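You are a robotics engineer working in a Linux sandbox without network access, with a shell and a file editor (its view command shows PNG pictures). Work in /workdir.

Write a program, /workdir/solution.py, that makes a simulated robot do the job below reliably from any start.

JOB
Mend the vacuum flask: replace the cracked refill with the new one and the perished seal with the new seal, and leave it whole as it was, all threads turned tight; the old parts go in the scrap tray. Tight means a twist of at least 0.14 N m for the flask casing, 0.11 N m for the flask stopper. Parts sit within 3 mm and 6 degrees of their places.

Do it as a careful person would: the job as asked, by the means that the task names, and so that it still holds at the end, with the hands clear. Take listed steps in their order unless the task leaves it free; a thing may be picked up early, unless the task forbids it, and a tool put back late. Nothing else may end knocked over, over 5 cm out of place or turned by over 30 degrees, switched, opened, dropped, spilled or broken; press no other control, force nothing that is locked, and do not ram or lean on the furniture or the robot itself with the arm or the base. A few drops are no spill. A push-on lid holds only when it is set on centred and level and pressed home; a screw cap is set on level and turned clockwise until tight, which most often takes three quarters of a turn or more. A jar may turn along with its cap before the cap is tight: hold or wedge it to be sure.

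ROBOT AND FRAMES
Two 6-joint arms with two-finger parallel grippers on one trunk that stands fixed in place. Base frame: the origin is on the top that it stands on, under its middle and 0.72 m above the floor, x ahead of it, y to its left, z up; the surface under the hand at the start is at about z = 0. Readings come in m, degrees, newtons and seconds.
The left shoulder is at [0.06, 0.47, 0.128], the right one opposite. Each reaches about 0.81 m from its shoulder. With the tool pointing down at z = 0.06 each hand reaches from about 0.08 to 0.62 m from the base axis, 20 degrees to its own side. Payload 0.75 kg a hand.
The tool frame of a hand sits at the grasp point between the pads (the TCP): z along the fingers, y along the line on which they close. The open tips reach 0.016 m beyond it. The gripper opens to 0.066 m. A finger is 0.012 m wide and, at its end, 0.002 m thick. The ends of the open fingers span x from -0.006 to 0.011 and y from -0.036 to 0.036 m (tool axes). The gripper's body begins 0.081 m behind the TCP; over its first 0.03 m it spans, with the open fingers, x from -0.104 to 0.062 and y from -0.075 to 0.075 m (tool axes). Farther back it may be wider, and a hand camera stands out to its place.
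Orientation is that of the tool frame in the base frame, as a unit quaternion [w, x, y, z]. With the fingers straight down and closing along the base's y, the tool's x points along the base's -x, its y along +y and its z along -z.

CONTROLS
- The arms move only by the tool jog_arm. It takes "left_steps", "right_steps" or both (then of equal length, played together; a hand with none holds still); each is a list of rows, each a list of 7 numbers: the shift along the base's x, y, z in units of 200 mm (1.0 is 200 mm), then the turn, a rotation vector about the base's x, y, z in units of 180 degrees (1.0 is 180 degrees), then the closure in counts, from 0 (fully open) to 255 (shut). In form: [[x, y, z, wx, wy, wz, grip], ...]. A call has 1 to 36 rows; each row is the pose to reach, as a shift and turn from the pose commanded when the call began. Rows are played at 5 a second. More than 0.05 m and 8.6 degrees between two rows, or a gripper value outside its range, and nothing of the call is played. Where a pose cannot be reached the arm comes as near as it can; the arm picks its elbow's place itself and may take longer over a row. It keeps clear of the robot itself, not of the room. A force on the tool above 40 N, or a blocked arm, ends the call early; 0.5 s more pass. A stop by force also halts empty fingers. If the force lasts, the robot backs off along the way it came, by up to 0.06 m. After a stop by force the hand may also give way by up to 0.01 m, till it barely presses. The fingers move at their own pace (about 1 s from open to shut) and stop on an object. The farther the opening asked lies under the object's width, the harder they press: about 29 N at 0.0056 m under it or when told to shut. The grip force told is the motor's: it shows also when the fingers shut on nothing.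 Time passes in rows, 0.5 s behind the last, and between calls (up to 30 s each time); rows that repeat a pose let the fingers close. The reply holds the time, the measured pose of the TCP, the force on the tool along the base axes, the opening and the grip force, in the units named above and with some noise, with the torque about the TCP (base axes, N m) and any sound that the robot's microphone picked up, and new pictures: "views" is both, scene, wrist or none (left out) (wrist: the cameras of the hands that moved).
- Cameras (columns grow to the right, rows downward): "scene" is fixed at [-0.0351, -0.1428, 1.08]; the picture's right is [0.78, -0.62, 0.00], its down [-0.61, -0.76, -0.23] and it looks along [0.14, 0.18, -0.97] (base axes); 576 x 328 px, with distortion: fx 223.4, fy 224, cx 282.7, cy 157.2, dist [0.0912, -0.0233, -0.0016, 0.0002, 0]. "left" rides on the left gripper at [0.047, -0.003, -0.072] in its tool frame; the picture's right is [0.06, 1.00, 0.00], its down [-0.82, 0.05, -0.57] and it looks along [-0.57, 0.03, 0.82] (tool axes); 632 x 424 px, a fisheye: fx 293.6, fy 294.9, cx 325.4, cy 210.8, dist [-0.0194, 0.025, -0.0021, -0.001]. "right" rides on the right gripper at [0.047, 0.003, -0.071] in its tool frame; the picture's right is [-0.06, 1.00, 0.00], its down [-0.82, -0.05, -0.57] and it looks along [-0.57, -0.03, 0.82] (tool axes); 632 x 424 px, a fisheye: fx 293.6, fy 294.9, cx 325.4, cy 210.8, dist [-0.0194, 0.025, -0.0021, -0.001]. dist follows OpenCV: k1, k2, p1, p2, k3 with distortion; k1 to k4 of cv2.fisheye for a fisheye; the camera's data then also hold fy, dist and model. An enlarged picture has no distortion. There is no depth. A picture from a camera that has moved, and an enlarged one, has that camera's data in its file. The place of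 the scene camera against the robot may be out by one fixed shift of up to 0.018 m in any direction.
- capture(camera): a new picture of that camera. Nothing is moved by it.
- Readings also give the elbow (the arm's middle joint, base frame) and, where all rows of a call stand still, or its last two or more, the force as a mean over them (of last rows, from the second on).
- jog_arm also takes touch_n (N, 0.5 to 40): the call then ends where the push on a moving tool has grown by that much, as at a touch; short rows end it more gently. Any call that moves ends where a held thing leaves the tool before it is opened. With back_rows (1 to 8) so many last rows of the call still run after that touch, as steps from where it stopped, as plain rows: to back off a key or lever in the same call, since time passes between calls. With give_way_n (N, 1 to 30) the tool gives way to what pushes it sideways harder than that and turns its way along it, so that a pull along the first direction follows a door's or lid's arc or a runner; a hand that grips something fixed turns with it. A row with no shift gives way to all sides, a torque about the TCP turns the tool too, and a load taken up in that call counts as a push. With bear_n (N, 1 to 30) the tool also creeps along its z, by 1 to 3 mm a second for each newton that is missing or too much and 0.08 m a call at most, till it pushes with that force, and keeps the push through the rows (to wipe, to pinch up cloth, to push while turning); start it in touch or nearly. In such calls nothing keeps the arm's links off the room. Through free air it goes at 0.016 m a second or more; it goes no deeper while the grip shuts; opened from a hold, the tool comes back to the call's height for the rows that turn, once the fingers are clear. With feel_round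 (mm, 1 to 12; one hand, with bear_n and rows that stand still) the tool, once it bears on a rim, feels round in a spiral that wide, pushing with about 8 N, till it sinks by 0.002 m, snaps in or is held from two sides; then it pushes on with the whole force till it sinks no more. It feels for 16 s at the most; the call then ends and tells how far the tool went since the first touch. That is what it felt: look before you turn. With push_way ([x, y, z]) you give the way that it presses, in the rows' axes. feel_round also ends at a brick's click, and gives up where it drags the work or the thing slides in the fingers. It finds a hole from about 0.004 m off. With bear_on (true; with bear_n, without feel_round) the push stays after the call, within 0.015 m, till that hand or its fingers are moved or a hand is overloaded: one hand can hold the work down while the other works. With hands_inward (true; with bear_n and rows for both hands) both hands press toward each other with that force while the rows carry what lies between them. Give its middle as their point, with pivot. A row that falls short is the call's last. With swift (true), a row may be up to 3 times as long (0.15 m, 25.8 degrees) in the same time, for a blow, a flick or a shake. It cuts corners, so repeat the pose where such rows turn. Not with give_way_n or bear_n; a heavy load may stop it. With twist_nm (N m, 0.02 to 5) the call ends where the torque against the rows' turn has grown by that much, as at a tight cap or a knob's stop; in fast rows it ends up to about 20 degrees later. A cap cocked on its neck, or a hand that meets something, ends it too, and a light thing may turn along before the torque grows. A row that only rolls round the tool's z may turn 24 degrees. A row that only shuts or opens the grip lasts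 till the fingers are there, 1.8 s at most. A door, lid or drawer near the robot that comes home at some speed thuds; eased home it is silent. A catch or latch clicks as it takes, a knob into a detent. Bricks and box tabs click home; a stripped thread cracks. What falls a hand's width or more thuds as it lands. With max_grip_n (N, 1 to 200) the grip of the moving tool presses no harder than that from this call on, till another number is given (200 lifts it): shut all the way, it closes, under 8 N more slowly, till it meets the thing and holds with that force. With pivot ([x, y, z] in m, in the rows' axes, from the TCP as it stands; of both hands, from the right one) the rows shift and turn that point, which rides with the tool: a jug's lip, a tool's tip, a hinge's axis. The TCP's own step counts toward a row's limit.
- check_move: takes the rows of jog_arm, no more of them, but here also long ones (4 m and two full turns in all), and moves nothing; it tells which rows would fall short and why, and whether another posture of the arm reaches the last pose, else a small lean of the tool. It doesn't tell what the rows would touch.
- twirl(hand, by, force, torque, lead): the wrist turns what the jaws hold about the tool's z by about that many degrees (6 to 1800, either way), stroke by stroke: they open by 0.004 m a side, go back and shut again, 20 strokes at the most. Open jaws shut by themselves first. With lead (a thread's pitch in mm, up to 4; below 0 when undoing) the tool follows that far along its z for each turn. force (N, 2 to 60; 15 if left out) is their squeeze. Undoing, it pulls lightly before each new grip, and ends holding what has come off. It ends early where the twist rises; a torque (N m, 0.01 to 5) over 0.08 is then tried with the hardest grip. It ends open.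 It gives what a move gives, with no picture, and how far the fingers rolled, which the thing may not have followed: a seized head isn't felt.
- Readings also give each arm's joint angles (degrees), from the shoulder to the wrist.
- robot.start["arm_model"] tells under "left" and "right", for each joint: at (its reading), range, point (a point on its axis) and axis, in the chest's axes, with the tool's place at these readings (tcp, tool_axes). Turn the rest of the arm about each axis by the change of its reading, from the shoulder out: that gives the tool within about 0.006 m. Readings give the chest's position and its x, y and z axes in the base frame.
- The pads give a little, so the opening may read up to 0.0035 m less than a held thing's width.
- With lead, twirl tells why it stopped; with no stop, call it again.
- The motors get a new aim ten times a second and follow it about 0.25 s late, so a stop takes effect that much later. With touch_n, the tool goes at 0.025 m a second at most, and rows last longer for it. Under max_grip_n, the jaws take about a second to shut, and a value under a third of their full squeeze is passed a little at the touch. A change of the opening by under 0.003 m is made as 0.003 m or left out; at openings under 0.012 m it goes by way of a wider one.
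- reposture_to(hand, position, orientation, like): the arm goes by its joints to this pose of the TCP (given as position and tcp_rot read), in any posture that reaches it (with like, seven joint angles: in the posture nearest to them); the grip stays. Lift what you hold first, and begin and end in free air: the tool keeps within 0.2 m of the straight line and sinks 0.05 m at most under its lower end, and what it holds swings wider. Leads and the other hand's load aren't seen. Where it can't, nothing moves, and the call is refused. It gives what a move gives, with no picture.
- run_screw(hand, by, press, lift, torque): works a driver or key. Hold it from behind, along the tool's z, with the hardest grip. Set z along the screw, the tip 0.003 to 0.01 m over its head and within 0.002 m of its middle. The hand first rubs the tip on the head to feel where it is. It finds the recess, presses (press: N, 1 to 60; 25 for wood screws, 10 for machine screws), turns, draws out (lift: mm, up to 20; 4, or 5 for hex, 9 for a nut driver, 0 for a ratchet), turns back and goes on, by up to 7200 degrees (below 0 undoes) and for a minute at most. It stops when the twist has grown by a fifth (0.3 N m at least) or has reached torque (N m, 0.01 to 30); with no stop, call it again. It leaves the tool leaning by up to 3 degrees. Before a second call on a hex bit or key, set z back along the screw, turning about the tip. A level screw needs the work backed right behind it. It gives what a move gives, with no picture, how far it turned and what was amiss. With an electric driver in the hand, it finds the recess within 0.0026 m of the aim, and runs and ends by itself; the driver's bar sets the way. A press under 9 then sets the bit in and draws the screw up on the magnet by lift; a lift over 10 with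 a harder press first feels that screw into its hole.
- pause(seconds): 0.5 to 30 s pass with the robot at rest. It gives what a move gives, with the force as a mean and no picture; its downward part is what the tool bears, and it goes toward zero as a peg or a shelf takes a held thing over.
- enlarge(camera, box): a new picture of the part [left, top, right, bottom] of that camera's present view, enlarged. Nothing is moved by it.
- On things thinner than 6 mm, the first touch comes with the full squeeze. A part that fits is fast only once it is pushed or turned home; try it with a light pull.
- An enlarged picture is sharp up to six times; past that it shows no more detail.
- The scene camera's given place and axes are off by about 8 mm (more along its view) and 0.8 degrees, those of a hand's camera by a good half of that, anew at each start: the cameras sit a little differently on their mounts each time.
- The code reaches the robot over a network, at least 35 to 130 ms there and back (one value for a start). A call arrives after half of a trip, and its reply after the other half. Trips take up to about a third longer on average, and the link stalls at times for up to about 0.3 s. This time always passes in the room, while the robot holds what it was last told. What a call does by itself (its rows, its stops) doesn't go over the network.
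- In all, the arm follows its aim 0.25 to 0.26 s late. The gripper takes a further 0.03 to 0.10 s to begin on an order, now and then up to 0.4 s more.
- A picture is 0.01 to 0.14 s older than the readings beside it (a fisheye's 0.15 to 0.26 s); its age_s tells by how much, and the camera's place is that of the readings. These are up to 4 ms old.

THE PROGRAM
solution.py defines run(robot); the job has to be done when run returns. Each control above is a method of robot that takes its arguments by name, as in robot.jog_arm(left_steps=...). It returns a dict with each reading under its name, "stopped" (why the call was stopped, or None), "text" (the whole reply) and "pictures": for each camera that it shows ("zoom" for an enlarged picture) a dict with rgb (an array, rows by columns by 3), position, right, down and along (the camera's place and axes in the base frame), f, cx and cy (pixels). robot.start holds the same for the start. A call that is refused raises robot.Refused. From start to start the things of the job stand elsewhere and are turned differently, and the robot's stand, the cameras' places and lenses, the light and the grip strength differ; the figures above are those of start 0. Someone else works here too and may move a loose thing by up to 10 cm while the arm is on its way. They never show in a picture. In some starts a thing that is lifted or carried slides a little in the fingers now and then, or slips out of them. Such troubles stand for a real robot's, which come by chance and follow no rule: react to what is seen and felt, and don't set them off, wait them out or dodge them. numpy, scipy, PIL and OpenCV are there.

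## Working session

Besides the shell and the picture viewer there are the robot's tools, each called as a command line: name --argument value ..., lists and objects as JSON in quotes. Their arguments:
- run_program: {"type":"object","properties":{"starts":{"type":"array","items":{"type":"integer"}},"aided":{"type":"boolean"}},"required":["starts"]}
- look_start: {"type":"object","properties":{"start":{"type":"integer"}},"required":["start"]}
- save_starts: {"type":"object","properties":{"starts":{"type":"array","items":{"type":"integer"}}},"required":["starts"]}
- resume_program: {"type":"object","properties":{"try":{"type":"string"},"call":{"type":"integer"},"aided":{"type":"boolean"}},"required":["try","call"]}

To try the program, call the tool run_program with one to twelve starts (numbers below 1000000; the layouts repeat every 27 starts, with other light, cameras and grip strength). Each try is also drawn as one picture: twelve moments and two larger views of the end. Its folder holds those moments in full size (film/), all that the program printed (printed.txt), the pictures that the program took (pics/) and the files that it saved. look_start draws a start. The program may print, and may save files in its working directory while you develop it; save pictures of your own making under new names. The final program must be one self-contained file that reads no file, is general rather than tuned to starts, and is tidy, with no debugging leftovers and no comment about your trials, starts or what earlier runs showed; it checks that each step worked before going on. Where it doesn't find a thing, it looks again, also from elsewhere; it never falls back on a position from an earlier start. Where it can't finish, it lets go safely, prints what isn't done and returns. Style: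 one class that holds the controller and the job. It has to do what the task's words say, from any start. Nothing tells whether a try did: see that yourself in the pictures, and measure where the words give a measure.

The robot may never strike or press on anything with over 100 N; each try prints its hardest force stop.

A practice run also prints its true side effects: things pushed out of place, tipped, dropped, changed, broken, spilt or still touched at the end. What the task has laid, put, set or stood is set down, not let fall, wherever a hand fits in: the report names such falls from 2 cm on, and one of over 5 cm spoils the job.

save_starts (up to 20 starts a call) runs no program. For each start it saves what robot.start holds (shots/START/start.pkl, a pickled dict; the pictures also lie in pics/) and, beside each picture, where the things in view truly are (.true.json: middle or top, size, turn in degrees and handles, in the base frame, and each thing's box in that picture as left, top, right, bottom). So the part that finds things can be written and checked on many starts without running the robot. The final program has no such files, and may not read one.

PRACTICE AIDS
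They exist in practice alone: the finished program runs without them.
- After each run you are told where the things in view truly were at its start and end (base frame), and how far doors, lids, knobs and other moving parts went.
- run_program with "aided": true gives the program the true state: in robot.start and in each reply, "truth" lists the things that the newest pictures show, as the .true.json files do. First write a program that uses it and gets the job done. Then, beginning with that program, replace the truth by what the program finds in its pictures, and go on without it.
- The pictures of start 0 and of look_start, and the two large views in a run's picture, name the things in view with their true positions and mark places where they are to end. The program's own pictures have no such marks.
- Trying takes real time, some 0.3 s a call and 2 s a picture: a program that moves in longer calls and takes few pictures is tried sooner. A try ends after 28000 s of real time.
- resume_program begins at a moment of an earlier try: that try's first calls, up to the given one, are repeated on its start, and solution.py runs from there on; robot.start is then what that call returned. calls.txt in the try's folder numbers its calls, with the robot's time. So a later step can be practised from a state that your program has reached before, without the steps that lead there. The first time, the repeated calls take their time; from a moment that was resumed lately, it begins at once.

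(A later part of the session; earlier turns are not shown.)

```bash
            hand.load = None
            self.go_straight(hand, point - 0.065 * toward(self.work.bearing) + 0.025 * UP, axes, 0.004, 0.03)

    def stroke(self, point, way, **options):
        """The worker swings back with open fingers and turns the casing: way 1 undoes it, -1 does it up."""
        self.grip(self.worker, WIDEST)
        self.settle(self.worker, point, self.at_work(-way * STROKE / 2), 0.0015)
        twisted = self.roll(self.worker, way * STROKE, **options)
        self.require(self.feels(self.worker, CASING) and self.feels(self.holder, FOOT), "a hand has lost the flask")
        return twisted

    def lower_on_foot(self, seat, axes):
        """Lowers the worker's load from just over the held foot to its seat, steered by the holder's camera."""
        hand, name = self.worker, self.worker.load.thing.name
        for offset in (0, 0.001, -0.001, 0.002, -0.002):
            miss = offset * toward(self.work.bearing)
            for height in (0.052, 0.044):
                self.settle(hand, *self.upright(hand, self.held_foot() + miss + UP * height, axes))
                self.require(self.sight_load(self.holder, hand, 0.045), f"the {name} can't be seen over the foot")
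            self.push_down(hand, *self.upright(hand, self.held_foot() + miss + UP * (seat - 0.004), axes), force=6)
            if self.load_pose(hand)[0][2] - self.held_foot()[2] < seat + 0.0025:
                return
            self.rise(hand, self.pose(hand)[0][2] + 0.012)
        raise RuntimeError(f"the {name} doesn't go home on the foot")

    def press_top(self, width, force, roll=0):
        """Presses on top of the flask with the fingertips; tells how much higher than it should it stands then."""
        hand, top, axes = self.worker, self.flask.place + UP * self.flask.shape.height, self.at_work(roll)
        self.grip(hand, width)
        self.settle(hand, top + 0.01 * UP, axes)
        self.push_down(hand, top - 0.006 * UP, axes, force)
        proud = self.pose(hand)[0][2] - top[2]
        self.rise(hand, top[2] + HOVER)
        self.grip(hand, WIDEST)
        return proud

    def look_at_tray(self):
        """Finds the tray anew in a picture of the holder; tells how far it is from where it was thought to be."""
        before = self.tray
        found = find_tray([self.overview(self.holder)], apart(map_points(), before.place) < 0.13)
        self.debug_tray(found)
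        if found.merit > 0.1:
            found.bearing += 180 * round((before.bearing - found.bearing) / 180)
            self.tray = found
        return apart(self.tray.place, before.place)

    def lay_in_tray(self, aside, turn, dip):
        """The holder lays its load on the floor of the tray."""
        hand, load = self.holder, self.holder.load
        for _ in range(3):
            plan = self.plan_tray(aside, turn, dip)
            axis = plan.axes @ load.axis
            middle = plan.spot + UP * (load.shape.height / 2 * abs(axis[2]) + load.shape.radius * np.hypot(*axis[:2]))
            point = middle - axis * load.shape.height / 2 - plan.axes @ load.base
            self.travel(hand, point + 0.08 * UP, plan.axes)
            if self.look_at_tray() < 0.01:
                break
        self.settle(hand, point + 0.045 * UP, plan.axes, 0.002)
        bears = self.push_down(hand, point - 0.008 * UP, plan.axes, step=0.005)
        self.require(bears and self.feels(hand, load.shape) and self.pose(hand)[0][2] < point[2] + 0.016,
                     f"the {load.thing.name} didn't meet the floor of the tray")
        self.let_go(hand, min(load.shape.gape, 2 * load.shape.radius + 0.012))

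    # ---- The job ----

    def look_around(self):
        for hand in self.hands:
            self.rise(hand, SAFE_HEIGHT - 0.02)
            self.find_own_fingers(hand)
            self.park(hand)
        for stations in (STATIONS, MORE_STATIONS):
            for hand in self.hands:
                self.overviews += self.survey(hand, stations)
                self.park(hand)
            self.take_stock()
            missing = [thing.name for thing in (self.flask, self.refill, self.seal) if not thing.standing]
            missing += ["scrap tray"] * int(self.tray.merit < 0.1)
            if not missing:
                break
        self.require(not missing, "not found: " + ", ".join(missing))
        self.holder, self.worker = sorted(self.hands, key=lambda hand: self.reach_of(hand, self.tray.place))

    def grip_flask(self):
        """Stands the flask where both hands can work on it, and the spare parts out of their way, and takes hold of it."""
        hand, flask = self.worker, self.flask
        self.find(hand, flask)
        self.work = self.choose_work_spot()
        if apart(self.work.spot, flask.place) > 0.005:
            dip = self.pick(hand, flask, ANY_DIP)
            flask.place[:] = self.work.spot
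            self.set_down(hand, Record(**vars(self.plan_pick(hand, flask, [dip])), spot=self.work.spot))
        for thing in (self.refill, self.seal):
            if self.waiting_risks(self.work)[thing.name] > self.moving_risk(thing):
                self.find(hand, thing)
                self.put_aside(self.pick(hand, thing, ANY_DIP))
        self.find(hand, flask, self.at_work())
        self.require(apart(flask.place, self.work.spot) < 0.015, "the flask is not on the work spot")
        self.reach_round(hand, flask, self.at_work())
        self.take_from_side(FOOT_HOLD, flask)
        self.work.closed = self.casing_height()

    def unscrew_casing(self):
        """Turns the casing off stroke by stroke, till a light pull lifts it from the foot."""
        hand, flask = self.worker, self.flask
        self.find(hand, flask, self.at_work()) if apart(self.pose(hand)[0], flask.place) > 0.005 or self.pose(hand)[0][2] > 0.16 else None
        for count in range(1, 25):
            self.stroke(flask.place + UP * FLASK.grip, 1)
            if count % 2 and count > 10:
                self.nudge(hand, UP * 0.018, step=0.004)
                height = self.casing_height() - self.work.closed
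                if height > 0.0105:
                    self.hold(hand, self.casing, flask.place + UP * (0.024 + height))
                    flask.shape = SEALED
                    return
                self.nudge(hand, -UP * 0.018, step=0.004)
        raise RuntimeError("the casing doesn't come off")

    def park_casing(self):
        hand = self.worker
        if apart(self.pose(hand)[0], self.flask.place) < 0.02:
            self.go_straight(hand, self.flask.place + UP * LIFTED, self.at_work(STROKE / 2), 0.004)
        if self.carries(hand, self.casing):
            self.put_aside(good=sum(self.waiting_risks(self.work).values()))

    def pull_old_seal(self):
        """The holder keeps the old refill down while the worker pulls the seal off its neck."""
        hand, flask, axes = self.worker, self.flask, self.at_work()
        self.find(hand, flask, axes)
        self.take_from_side(REFILL_HOLD, self.old_refill)
        self.reach_round(hand, flask, axes)
        self.grip(hand, 0)
        self.require(self.feels(hand, OLD_SEAL), "the fingers missed the perished seal")
        point, (held, held_axes) = self.pose(hand)[0], self.pose(self.holder)
        for _ in range(14):
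            self.glide(self.holder, held - 0.002 * UP, held_axes)
            self.glide(hand, point + 0.007 * UP, axes)
            pulled = (self.pose(hand)[0] - point - self.pose(self.holder)[0] + held)[2]
            if pulled > 0.0045:
                break
        self.settle(self.holder, held, held_axes, 0.002)
        self.require(pulled > 0.0045, "the perished seal doesn't come off")
        self.go_straight(hand, point + 0.025 * UP, axes, 0.003)
        self.require(self.feels(hand, OLD_SEAL), "the perished seal has slipped from the fingers")
        self.hold(hand, self.old_seal, flask.place + UP * SEAL_SEAT + self.pose(hand)[0] - point)
        self.sight_load(hand, hand, OLD_SEAL.height)
        flask.shape = UNSEALED

    def scrap_old_refill(self):
        hand, flask = self.holder, self.flask
        if flask.shape is UNSEALED:
            self.travel(self.worker, flask.place + UP * 0.215 + 0.13 * toward(self.work.bearing), self.at_work())
            self.take_from_side(REFILL_HOLD, self.old_refill)
            self.rise(hand, REFILL_HOLD.height + 0.045)
            flask.shape = FOOT
        self.tray = find_tray([self.place_view(view) for view in self.overviews if view.hand is hand],
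                              apart(map_points(), self.tray.place) < 0.03)
        self.work.side = min((1, -1), key=lambda side: self.plan_tray(0.02 * side, 0, 100).risk
                             + self.plan_tray(-0.037 * side, 90, 90).risk)
        self.require(self.carries(hand, self.old_refill), "the cracked refill has slipped from the fingers")
        self.lay_in_tray(0.02 * self.work.side, 0, 100)

    def scrap_old_seal(self):
        """The worker stands the old seal where the holder can take it, and the holder lays it in the tray."""
        hand, seal = self.holder, self.old_seal
        if self.carries(self.worker, seal):
            self.set_down(self.worker, self.choose_spot(self.worker, seal, self.flask.place, 90,
                                                        lambda: self.plan_pick(hand, seal, ANY_DIP[:3], others=[]).risk))
        self.park(self.worker)
        if not self.carries(hand, seal):
            self.find(hand, seal)
            self.work.dip = self.pick(hand, seal, ANY_DIP)
        self.lay_in_tray(-0.037 * self.work.side, 90, self.work.dip)

    def fit_new_refill(self):
        hand, flask = self.worker, self.flask
        if not self.carries(self.holder, flask):
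            self.find(hand, flask)
            self.park(hand)
            self.take_from_side(FOOT_HOLD, flask)
        self.fetch(self.refill)
        self.travel(hand, *self.upright(hand, flask.place + UP * 0.06, self.at_work()))
        self.lower_on_foot(SOCKET_FLOOR, self.at_work())
        self.let_go(hand)
        flask.shape = UNSEALED
        self.put(flask, flask.place, 0.002)
        self.require(self.measure(hand, flask), "the new refill doesn't stand in the foot")

    def fit_new_seal(self):
        hand, flask = self.worker, self.flask
        if flask.shape is UNSEALED:
            if not self.carries(hand, self.seal):
                self.find(hand, flask, self.at_work())
                self.settle(hand, self.way_in(flask, self.at_work())[1], self.at_work(), 0.0015)
                self.measure(hand, flask)
            self.fetch(self.seal)
            self.travel(hand, *self.upright(hand, flask.place + UP * 0.18, self.at_work()))
            self.sight_load(hand, hand, NEW_SEAL.height)
            self.settle(hand, *self.upright(hand, flask.place + UP * 0.164, self.at_work()))
            self.push_down(hand, *self.upright(hand, flask.place + UP * SEAL_SEAT, self.at_work()))
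            self.require(self.feels(hand, NEW_SEAL) and self.load_pose(hand)[0][2] < SEAL_SEAT + 0.007,
                         "the new seal doesn't go onto the neck")
            self.let_go(hand)
            flask.shape = SEALED
        self.find(hand, flask, self.at_work())
        self.require(any(abs(self.press_top(0.029, 27, roll)) < 0.0013 for roll in (0, 30, -30)), "the new seal doesn't go home")

    def put_casing_on(self):
        hand, flask, axes = self.worker, self.flask, self.at_work(STROKE / 2)
        self.fetch(self.casing)
        self.travel(hand, *self.upright(hand, flask.place + UP * 0.185, axes))
        self.settle(hand, *self.upright(hand, flask.place + UP * 0.178, axes))
        self.require(not self.push_down(hand, *self.upright(hand, flask.place + UP * 0.14, axes), step=0.006),
                     "the casing meets the seal")
        self.go_straight(hand, *self.upright(hand, flask.place + UP * 0.06, axes), 0.002)
        self.lower_on_foot(THREAD_START, axes)
        self.nudge(hand, -0.003 * UP)
        self.roll(hand, -STROKE)
        self.put(flask, self.load_pose(hand)[0] * [1, 1, 0], 0.001)
        flask.shape, hand.load = FLASK, None

    def tighten_casing(self):
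        """Turns the casing down till the twist rises, and then in small steps against its stop."""
        hand, point = self.worker, self.flask.place + UP * FLASK.grip
        self.require(any(self.stroke(point, -1, twist_nm=0.12) and self.casing_height() < self.work.closed + 0.001
                         for _ in range(18)), "the casing doesn't turn down")
        self.grip(hand, WIDEST)
        self.settle(hand, point, self.at_work(STROKE / 2), 0.0015)
        twists = []
        while len(twists) < 2 or min(twists[-2:]) < HOME_TWIST - 0.06 or twists[-1] < HOME_TWIST:
            self.require(len(twists) < 32, "the casing doesn't get tight")
            self.roll(hand, -2 if not twists or twists[-1] < HOME_TWIST else 0)
            twists.append(self.reading[hand.side + "_wrist_torque"][2])
        self.debug_twists(twists)
        self.roll(hand, 2)
        self.require(self.casing_height() < self.work.closed + 0.0008, "the casing is tight but not home")
        print(f"The casing is tight at {twists[-1]:.2f} N m.")

    def finish(self):
        """Checks that the flask stands whole with its cup home, and takes the hands clear."""
        hand, flask = self.worker, self.flask
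        self.grip(hand, WIDEST)
        self.rise(hand, FLASK.height + HOVER)
        self.find(hand, flask, self.at_work())
        self.require(self.press_top(0.03, 15) < 0.002, "the cup stands proud")
        self.back_out()
        self.require(self.measure(hand, flask), "the flask doesn't stand whole")
        for hand in (self.worker, self.holder):
            self.park(hand)

    def recover(self):
        """After a step went wrong: notes what has left the fingers and takes empty hands up and clear."""
        self.call("pause", seconds=1.0)
        for hand in self.hands:
            if hand.load and not self.feels(hand, hand.load.shape):
                thing = hand.load.thing
                print(f"The {thing.name} has left the {hand.side} hand.")
                thing.place[:], thing.standing, hand.load = self.load_pose(hand)[0] * [1, 1, 0], thing is self.flask and hand is self.holder, None
            if not hand.load:
                if hand is self.holder and self.work:
                    self.back_out()
                self.grip(hand, WIDEST if self.opening(hand) > 0.03 else 0.022)
                self.rise(hand, FLASK.height + 0.03)
                self.grip(hand, WIDEST)

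    def attempt(self, step):
        """Runs a step, again if it fails; true once it has worked."""
        for _ in range(4):
            try:
                step()
                return True
            except (RuntimeError, self.robot.Refused) as trouble:
                print(f"{step.__name__}: {trouble}")
                self.debug_trouble()
                self.recover()
        return False

    def mend(self):
        steps = [self.look_around, self.grip_flask, self.unscrew_casing, self.park_casing, self.pull_old_seal,
                 self.scrap_old_refill, self.scrap_old_seal, self.fit_new_refill, self.fit_new_seal,
                 self.put_casing_on, self.tighten_casing, self.finish]
        while steps and self.attempt(steps[0]):
            steps.pop(0)
        print("Not done: " + ", ".join(step.__name__ for step in steps) if steps else "The flask is mended.")
P
cat > dev/dbg.py <<'P'

import pickle, os, time, traceback
np.set_printoptions(precision=4, suppress=True, linewidth=200)
OUT=open('out.txt','w'); LOG=open('more.txt','w')
def say(*a): print(*a,file=OUT,flush=True); note(*a)
_print=print
def note(*a): _print(*a,file=LOG,flush=True)
def print(*a,file=None,flush=False):
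    if file is None: _print(*a); _print('>>',*a,file=OUT,flush=True); note('>>',*a)
    else: _print(*a,file=file,flush=True)
def mm(v): return (np.asarray(v)*1000).round(1)
SHAPES=dict(FLASK=FLASK,CASING=CASING,REFILL=REFILL,NEW_SEAL=NEW_SEAL,OLD_SEAL=OLD_SEAL,SEALED=SEALED,UNSEALED=UNSEALED,FOOT=FOOT)
for _k,_v in SHAPES.items(): _v.key=_k
class Dbg(FlaskMender):
    skip=()
    def __init__(s,robot):
        s.n=0; s.k=0; s.truth={}; s.log=[]; s.fits=[]; s.quiet=False; s.was={}
        if 'left' not in (robot.start.get('pictures') or {}) or 'right' not in robot.start['pictures']: robot.start['pictures']=pickle.load(open('/workdir/shots/0/start.pkl','rb'))['pictures']
        super().__init__(robot); s.note(robot.start)
    def note(s,r):
        for t in r.get('truth') or []:
            if 'centre' in t:
                n=t['name']; old=s.truth.get(n); s.truth[n]=t
                if old and np.linalg.norm(np.subtract(old['centre'],t['centre']))>0.012 and not any(h.load and apart(s.pose(h)[0],np.array(t['centre']))<0.05 for h in s.hands): (say if n in('flask foot','scrap tray') or old['foot_top_z'][0]<0.003 else note)(f'   ~~ [{s.n}] {n} moved',old['centre'],t['centre'],'tilt',t['tilt'])
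    def call(s,control,**kw):
        s.n+=1
        try: r=super().call(control,**kw)
        except s.robot.Refused as e: say(f'   !! [{s.n}] REFUSED',control,str(e)[:300]); raise
        s.note(r); s.log.append((s.n,control,kw,{k:v for k,v in r.items() if k not in('pictures','text')}))
        odd=[x[:110] for x in r['text'].split('\n') if not x.startswith(('left_','right_','chest','time_s','left joints','right joints','truth','stops so far')) and 'times; it has' not in x and x.strip() and x!='taken']
        if odd: (note if 'torque grew' in odd[0] and len(odd)==1 else say)(f'   !! [{s.n}]',control,odd)
        return r
    def show(s,h,tag='',out=say):
        L=s.reading; p,R=s.pose(h); n=h.side
        out(f"[{s.n}] {tag} {n[0]} p={mm(p)} z={np.degrees(R[:2,2]).round(1)} F={L[n+'_ft_force']} T={L[n+'_wrist_torque']} o={L[n+'_opening']} gf={L[n+'_grip_force']}")
    def tr(s,*names,out=say):
        for n,t in s.truth.items():
            if any(a in n for a in names) and 'carton' not in n: out('   T',n,t['centre'],'yaw',t['yaw'],'tilt',t['tilt'],t['foot_top_z'])
    def snap(s,h,tag=None):
        s.call('pause',seconds=0.5); r=s.call('capture',camera=h if isinstance(h,str) else h.side); rgb=list(r['pictures'].values())[0]['rgb']
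        cv2.imwrite(f'snap{s.n:03d}{tag or ""}.jpg',cv2.cvtColor(rgb,cv2.COLOR_RGB2BGR))
    def keep(s,h,points,margin,tag):
        v=s.close_up(h,np.array(points),margin); cv2.imwrite(f'snap{s.n:03d}{tag}.jpg',cv2.cvtColor(v.rgb,cv2.COLOR_RGB2BGR)); s.fits.append(dict(name=tag,n=s.n,view=plain(v),truth=dict(s.truth))); return v
    def plan_route(s,hand,goal,ignore=()):
        c,g=super().plan_route(hand,goal,ignore)
        if g<0.008: (say if g<-0.005 else note)(f'   [{s.n}] route {hand.side} gap {g*1000:.0f} to',mm(s.pose(hand,goal)[0]))
        return c,g
    def travel(s,hand,point,axes,*a,**k):
        r=super().travel(hand,point,axes,*a,**k); d=np.degrees(s.joints(hand)-s.solve(hand,point,axes))
        if np.abs(d).max()>6: say(f'   [{s.n}] travel ended off',d.round(0),'at',np.degrees(s.joints(hand)).round(0))
        return r
    def casing_height(s):
        h=super().casing_height(); note(f'   [{s.n}] casing edge {h*1000:.1f}'); return h
    def grip(s,h,width,force=200):
        super().grip(h,width,force)
        if not width: s.show(h,'grip',note)
    def push_down(s,h,point,*a,**k):
        r=super().push_down(h,point,*a,**k); s.show(h,f'pushed {r} off {mm(s.pose(h)[0]-point)}',note); return r
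    def press_top(s,*a):
        r=super().press_top(*a); note(f'   [{s.n}] proud',mm(r)); return r
    def overview(s,h):
        v=super().overview(h); s.lastview=v
        if s.worker: s.fits.append(dict(name='over',n=s.n,view=plain(v),truth=dict(s.truth))); cv2.imwrite(f'snap{s.n:03d}.jpg',cv2.cvtColor(v.rgb,cv2.COLOR_RGB2BGR))
        return v
    def debug_tray(s,found):
        t=s.truth.get('scrap tray'); note(f'   [{s.n}] tray {found.merit:.2f} moved',mm(found.place-s.tray.place),found.bearing,'err',t and (mm(found.place[:2]-t['centre'][:2]),(found.bearing-t['yaw'])%180-90))
    def debug_twists(s,t): note('   twists',t)
    def debug_trouble(s):
        note(traceback.format_exc()); say(f'   [{s.n}] at',' < '.join(f.name for f in traceback.extract_tb(__import__('sys').exc_info()[2])[:0:-1] if f.name!='require'))
        for h in s.hands: s.show(h,out=note)
        s.tr('flask','refill','seal',out=note); s.troubles=getattr(s,'troubles',0)+1
        if s.troubles>MAXTROUBLE: raise KeyboardInterrupt
    def debug_peak(s,thing,place,merit): note(f'   peak {thing.name}',mm(place),round(merit,2))
    def debug_surprise(s,x):
        if x>12 and not s.quiet: (say if x>25 else note)(f'      [{s.n}] surprise {x:.0f}')
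    def debug_fit(s,view,thing,found,shape=None):
        s.quiet=view.fisheye is not None
        if s.quiet: return
        s.k+=1; im=cv2.cvtColor(view.rgb,cv2.COLOR_RGB2BGR).copy(); shape=shape or thing.shape
        for p in project(view,outline(view,shape,found.base,found.axis)[0]): cv2.circle(im,(int(p[0]*8),int(p[1]*8)),9,(0,255,0),-1,cv2.LINE_AA,3)
        cv2.imwrite(f'fit{s.n:03d}.jpg',im); h=shape.height
        (say if found.share<0.66 else note)(f'   [{s.n}] fit {view.hand.side[0]} {shape.key} {found.share:.2f} off',mm(found.base+found.axis*h-thing.place-UP*h),'tilt',np.degrees(found.axis[:2]).round(1))
        s.fits.append(dict(name=shape.key,n=s.n,view=plain(view),base=found.base,axis=found.axis,place=thing.place.copy(),truth=dict(s.truth)))
    def debug_load(s,view,carrier,found):
        b,a=s.load_pose(carrier); shape=carrier.load.shape; im=cv2.cvtColor(view.rgb,cv2.COLOR_RGB2BGR).copy()
        for p in project(view,outline(view,shape,found.base,found.axis)[0]): cv2.circle(im,(int(p[0]*8),int(p[1]*8)),9,(0,255,0),-1,cv2.LINE_AA,3)
        cv2.imwrite(f'fit{s.n:03d}.jpg',im)
        (say if found.share<0.7 or np.linalg.norm(found.base-b)>0.004 else note)(f'   [{s.n}] load {view.hand.side[0]} sees {shape.key} {found.share:.2f} off',mm(found.base-b),'tilt',np.degrees(found.axis[:2]).round(1),'was',np.degrees(a[:2]).round(1))
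        s.fits.append(dict(name='load'+shape.key,n=s.n,view=plain(view),base=found.base,axis=found.axis,place=b,truth=dict(s.truth)))
    def save(s,name):
        d={k:v for k,v in vars(s).items() if k not in('robot','log','fits','reading','skip','lastview','troubles')}
        pickle.dump(d,open(f'state_{name}.pkl','wb')); note(f'== saved {name} at call {s.n} t={s.reading["time_s"]}'); s.marks=getattr(s,'marks',[])+[f'{name[:14]} {s.n}']
    def load(s,run,name):
        import glob
        vars(s).update(pickle.load(open(glob.glob(f'/workdir/runs/{run}*/state_{name}.pkl')[0],'rb'))); s.marks=[]
        for h in s.hands:
            h.errors=s.belief[h.slots[0]:h.slots[-1]+1]
            if h.load: h.load.shape=SHAPES[h.load.shape.key]
        for t in s.things: t.place=s.belief[t.slots[0]:t.slots[-1]+1]; t.shape=SHAPES[t.shape.key]
        s.skip=name
    def attempt(s,step):
        if s.skip:
            if step.__name__==s.skip: s.skip=()
            return True
        r=super().attempt(step)
        if r: s.save(step.__name__); s.tr('flask','refill','seal',out=note)
        if step.__name__==UNTIL: raise KeyboardInterrupt
        return r
    def dump(s): pickle.dump(dict(log=s.log,fits=s.fits),open('log.pkl','wb')); say('| '+', '.join(getattr(s,'marks',[])),'| calls',s.n,'t',s.reading['time_s'])
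def plain(v): return {k:(x.side if k=='hand' else None if k=='load' else x) for k,x in vars(v).items()}
MAXTROUBLE=4; UNTIL=None
def run(robot):
    s=Dbg(robot)
    try: main(s)
    except KeyboardInterrupt: pass
    except Exception: say(traceback.format_exc()[-900:])
    s.dump()
P
printf 'def main(s):\n    s.mend()\n' > dev/full.py; dev/m.sh dev/full.py
```

```text
(no output)
```

run_program --starts '[27,4]' --aided true

```text
start 27: the program ran to its end; ended at 1003 s after 796 calls; force stops 0; side effects: none; picture: runs/042_start27/film.png
truly, at the start (base frame, m): flask foot middle [0.109, -0.063, 0.018], turned -128.0 degrees; new refill middle [0.13, -0.18, 0.073], turned 154.0 degrees; new seal middle [-0.007, -0.247, 0.006], turned 104.0 degrees; flask casing middle [0.109, -0.063, 0.103], turned -128.0 degrees; flask cup middle [0.109, -0.063, 0.179], turned -128.0 degrees; scrap tray top [0.128, 0.215, 0.004], turned -118.0 degrees; leaflet middle [0.479, 0.143, 0.133], turned -79.0 degrees; scrap tray middle [0.128, 0.215, 0.015], turned -118.0 degrees; mug middle [0.55, -0.37, 0.048], turned 110.0 degrees
truly, at the end (base frame, m): flask foot middle [0.255, -0.111, 0.018], turned -150.0 degrees; flask casing middle [0.255, -0.111, 0.103], turned -141.0 degrees; flask cup middle [0.255, -0.11, 0.179], turned -141.0 degrees; cracked refill middle [0.142, 0.235, 0.028], turned -117.0 degrees; perished seal middle [0.116, 0.187, 0.01], turned 2.0 degrees; scrap tray top [0.128, 0.213, 0.004], turned -118.0 degrees; scrap tray middle [0.128, 0.213, 0.015], turned -118.0 degrees; leaflet middle [0.479, 0.143, 0.133], turned -79.0 degrees
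fit_new_seal: the new seal doesn't go home
tighten_casing: the casing doesn't get tight
tighten_casing: the casing doesn't get tight
tighten_casing: the casing doesn't get tight
The casing is tight at 0.39 N m.
The flask is mended.

start 4: the program ran to its end; ended at 940 s after 760 calls; force stops 2, the hardest at 43 N; side effects: none; picture: runs/042_start4/film.png
truly, at the start (base frame, m): flask foot middle [0.182, -0.051, 0.018], turned -148.0 degrees; new refill middle [0.051, -0.205, 0.073], turned 9.0 degrees; new seal middle [0.023, -0.279, 0.006], turned -79.0 degrees; flask casing middle [0.182, -0.051, 0.103], turned -148.0 degrees; flask cup middle [0.182, -0.051, 0.179], turned -148.0 degrees; scrap tray top [0.089, 0.186, 0.004], turned -82.0 degrees; leaflet middle [0.339, 0.221, 0.133], turned -92.0 degrees; scrap tray middle [0.089, 0.186, 0.015], turned -82.0 degrees; mug middle [0.55, -0.27, 0.048], turned 110.0 degrees
truly, at the end (base frame, m): flask foot middle [0.23, -0.154, 0.018], turned -173.0 degrees; flask casing middle [0.23, -0.154, 0.103], turned -106.0 degrees; flask cup middle [0.23, -0.154, 0.179], turned -106.0 degrees; cracked refill middle [0.091, 0.207, 0.028], turned 103.0 degrees; perished seal middle [0.106, 0.156, 0.01], turned 147.0 degrees; scrap tray top [0.089, 0.185, 0.004], turned -82.0 degrees; leaflet middle [0.339, 0.221, 0.133], turned -92.0 degrees; scrap tray middle [0.089, 0.185, 0.015], turned -82.0 degrees; carton of flask cups middle [0.54, -0.5, 0.045], turned -85.0 degrees
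fit_new_seal: the new seal doesn't go home
fit_new_seal: stopped in row 1 (right hand): the force on the tool passed its limit at 42 N (the readings are from after the stop); the commanded pose is now the measured one
fit_new_seal: stopped in row 1 (right hand): the force on the tool passed its limit at 43 N (the readings are from after the stop); the commanded pose is now the measured one
The casing is tight at 0.41 N m.
The flask is mended.
```

```bash
cd /workdir; ls runs | tail -5; cat runs/042_start27/out.txt; echo ------; cat runs/042_start4/out.txt; wc -l src/*.py
```

```text
039_start27
040_start27
041_start27
042_start27
042_start4
   [296] travel ended off [ 1.  2. -6. -2.  8.  1.] at [ 82.  -8. 119.   1.  72. 145.]
   [357] load l sees REFILL 0.95 off [-1.6 -4.6  0.4] tilt [-0.3  0.3] was [-0.2 -0.1]
   [404] load r sees NEW_SEAL 0.68 off [ 0.3 -2.6  0.4] tilt [ 1.5 -1.4] was [ 1.2 -0.7]
>> fit_new_seal: the new seal doesn't go home
   [476] at fit_new_seal
      [484] surprise 29
   [539] load l sees CASING 0.97 off [-5.3 -1.1  0.3] tilt [ 0.1 -0.2] was [-0.1 -0.1]
>> tighten_casing: the casing doesn't get tight
   [626] at tighten_casing
>> tighten_casing: the casing doesn't get tight
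   [673] at tighten_casing
   !! [678] jog_arm ['heard: pop']
   !! [679] jog_arm ['heard: snap']
>> tighten_casing: the casing doesn't get tight
   [720] at tighten_casing
>> The casing is tight at 0.39 N m.
      [792] surprise 53
>> The flask is mended.
| look_around 42, grip_flask 114, unscrew_casing 169, park_casing 197, pull_old_seal 234, scrap_old_refi 260, scrap_old_seal 315, fit_new_refill 382, fit_new_seal 505, put_casing_on 552, tighten_casing 763, finish 796 | calls 796 t 1003.1
------
      [212] surprise 36
   [377] load l sees REFILL 0.87 off [-0.4 -4.1 -1.2] tilt [0.1 0.2] was [-0.1  0.1]
>> fit_new_seal: the new seal doesn't go home
   [505] at fit_new_seal
   !! [550] jog_arm ['stopped in row 1 (right hand): the force on the tool passed its limit at 42 N (the readings are from after the']
>> fit_new_seal: stopped in row 1 (right hand): the force on the tool passed its limit at 42 N (the readings are from after the stop); the commanded pose is now the measured one
   [550] at play < nudge < glide < push_down < push_down < press_top < press_top < <genexpr> < fit_new_seal
   !! [573] jog_arm ['stopped in row 1 (right hand): the force on the tool passed its limit at 43 N (the readings are from after the']
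>> fit_new_seal: stopped in row 1 (right hand): the force on the tool passed its limit at 43 N (the readings are from after the stop); the commanded pose is now the measured one
   [573] at play < nudge < glide < push_down < push_down < press_top < press_top < <genexpr> < fit_new_seal
      [602] surprise 25
   [622] travel ended off [-1.  5. -8.  2.  7. -0.] at [ 63.   7.  63.   1. 112. -92.]
>> The casing is tight at 0.41 N m.
      [756] surprise 37
   [760] travel ended off [-3.  3. -8.  3.  4. -2.] at [ 21. -27.  90.   2. 118. -68.]
>> The flask is mended.
| look_around 42, grip_flask 113, unscrew_casing 182, park_casing 209, pull_old_seal 252, scrap_old_refi 279, scrap_old_seal 336, fit_new_refill 403, fit_new_seal 599, put_casing_on 657, tighten_casing 727, finish 760 | calls 760 t 940.3
   54 src/a_head.py
   81 src/b_parts.py
  281 src/c_geom.py
   95 src/d_map.py
  491 src/e_ctrl.py
  106 src/f_plan.py
  407 src/g_skills.py
 1515 total
```

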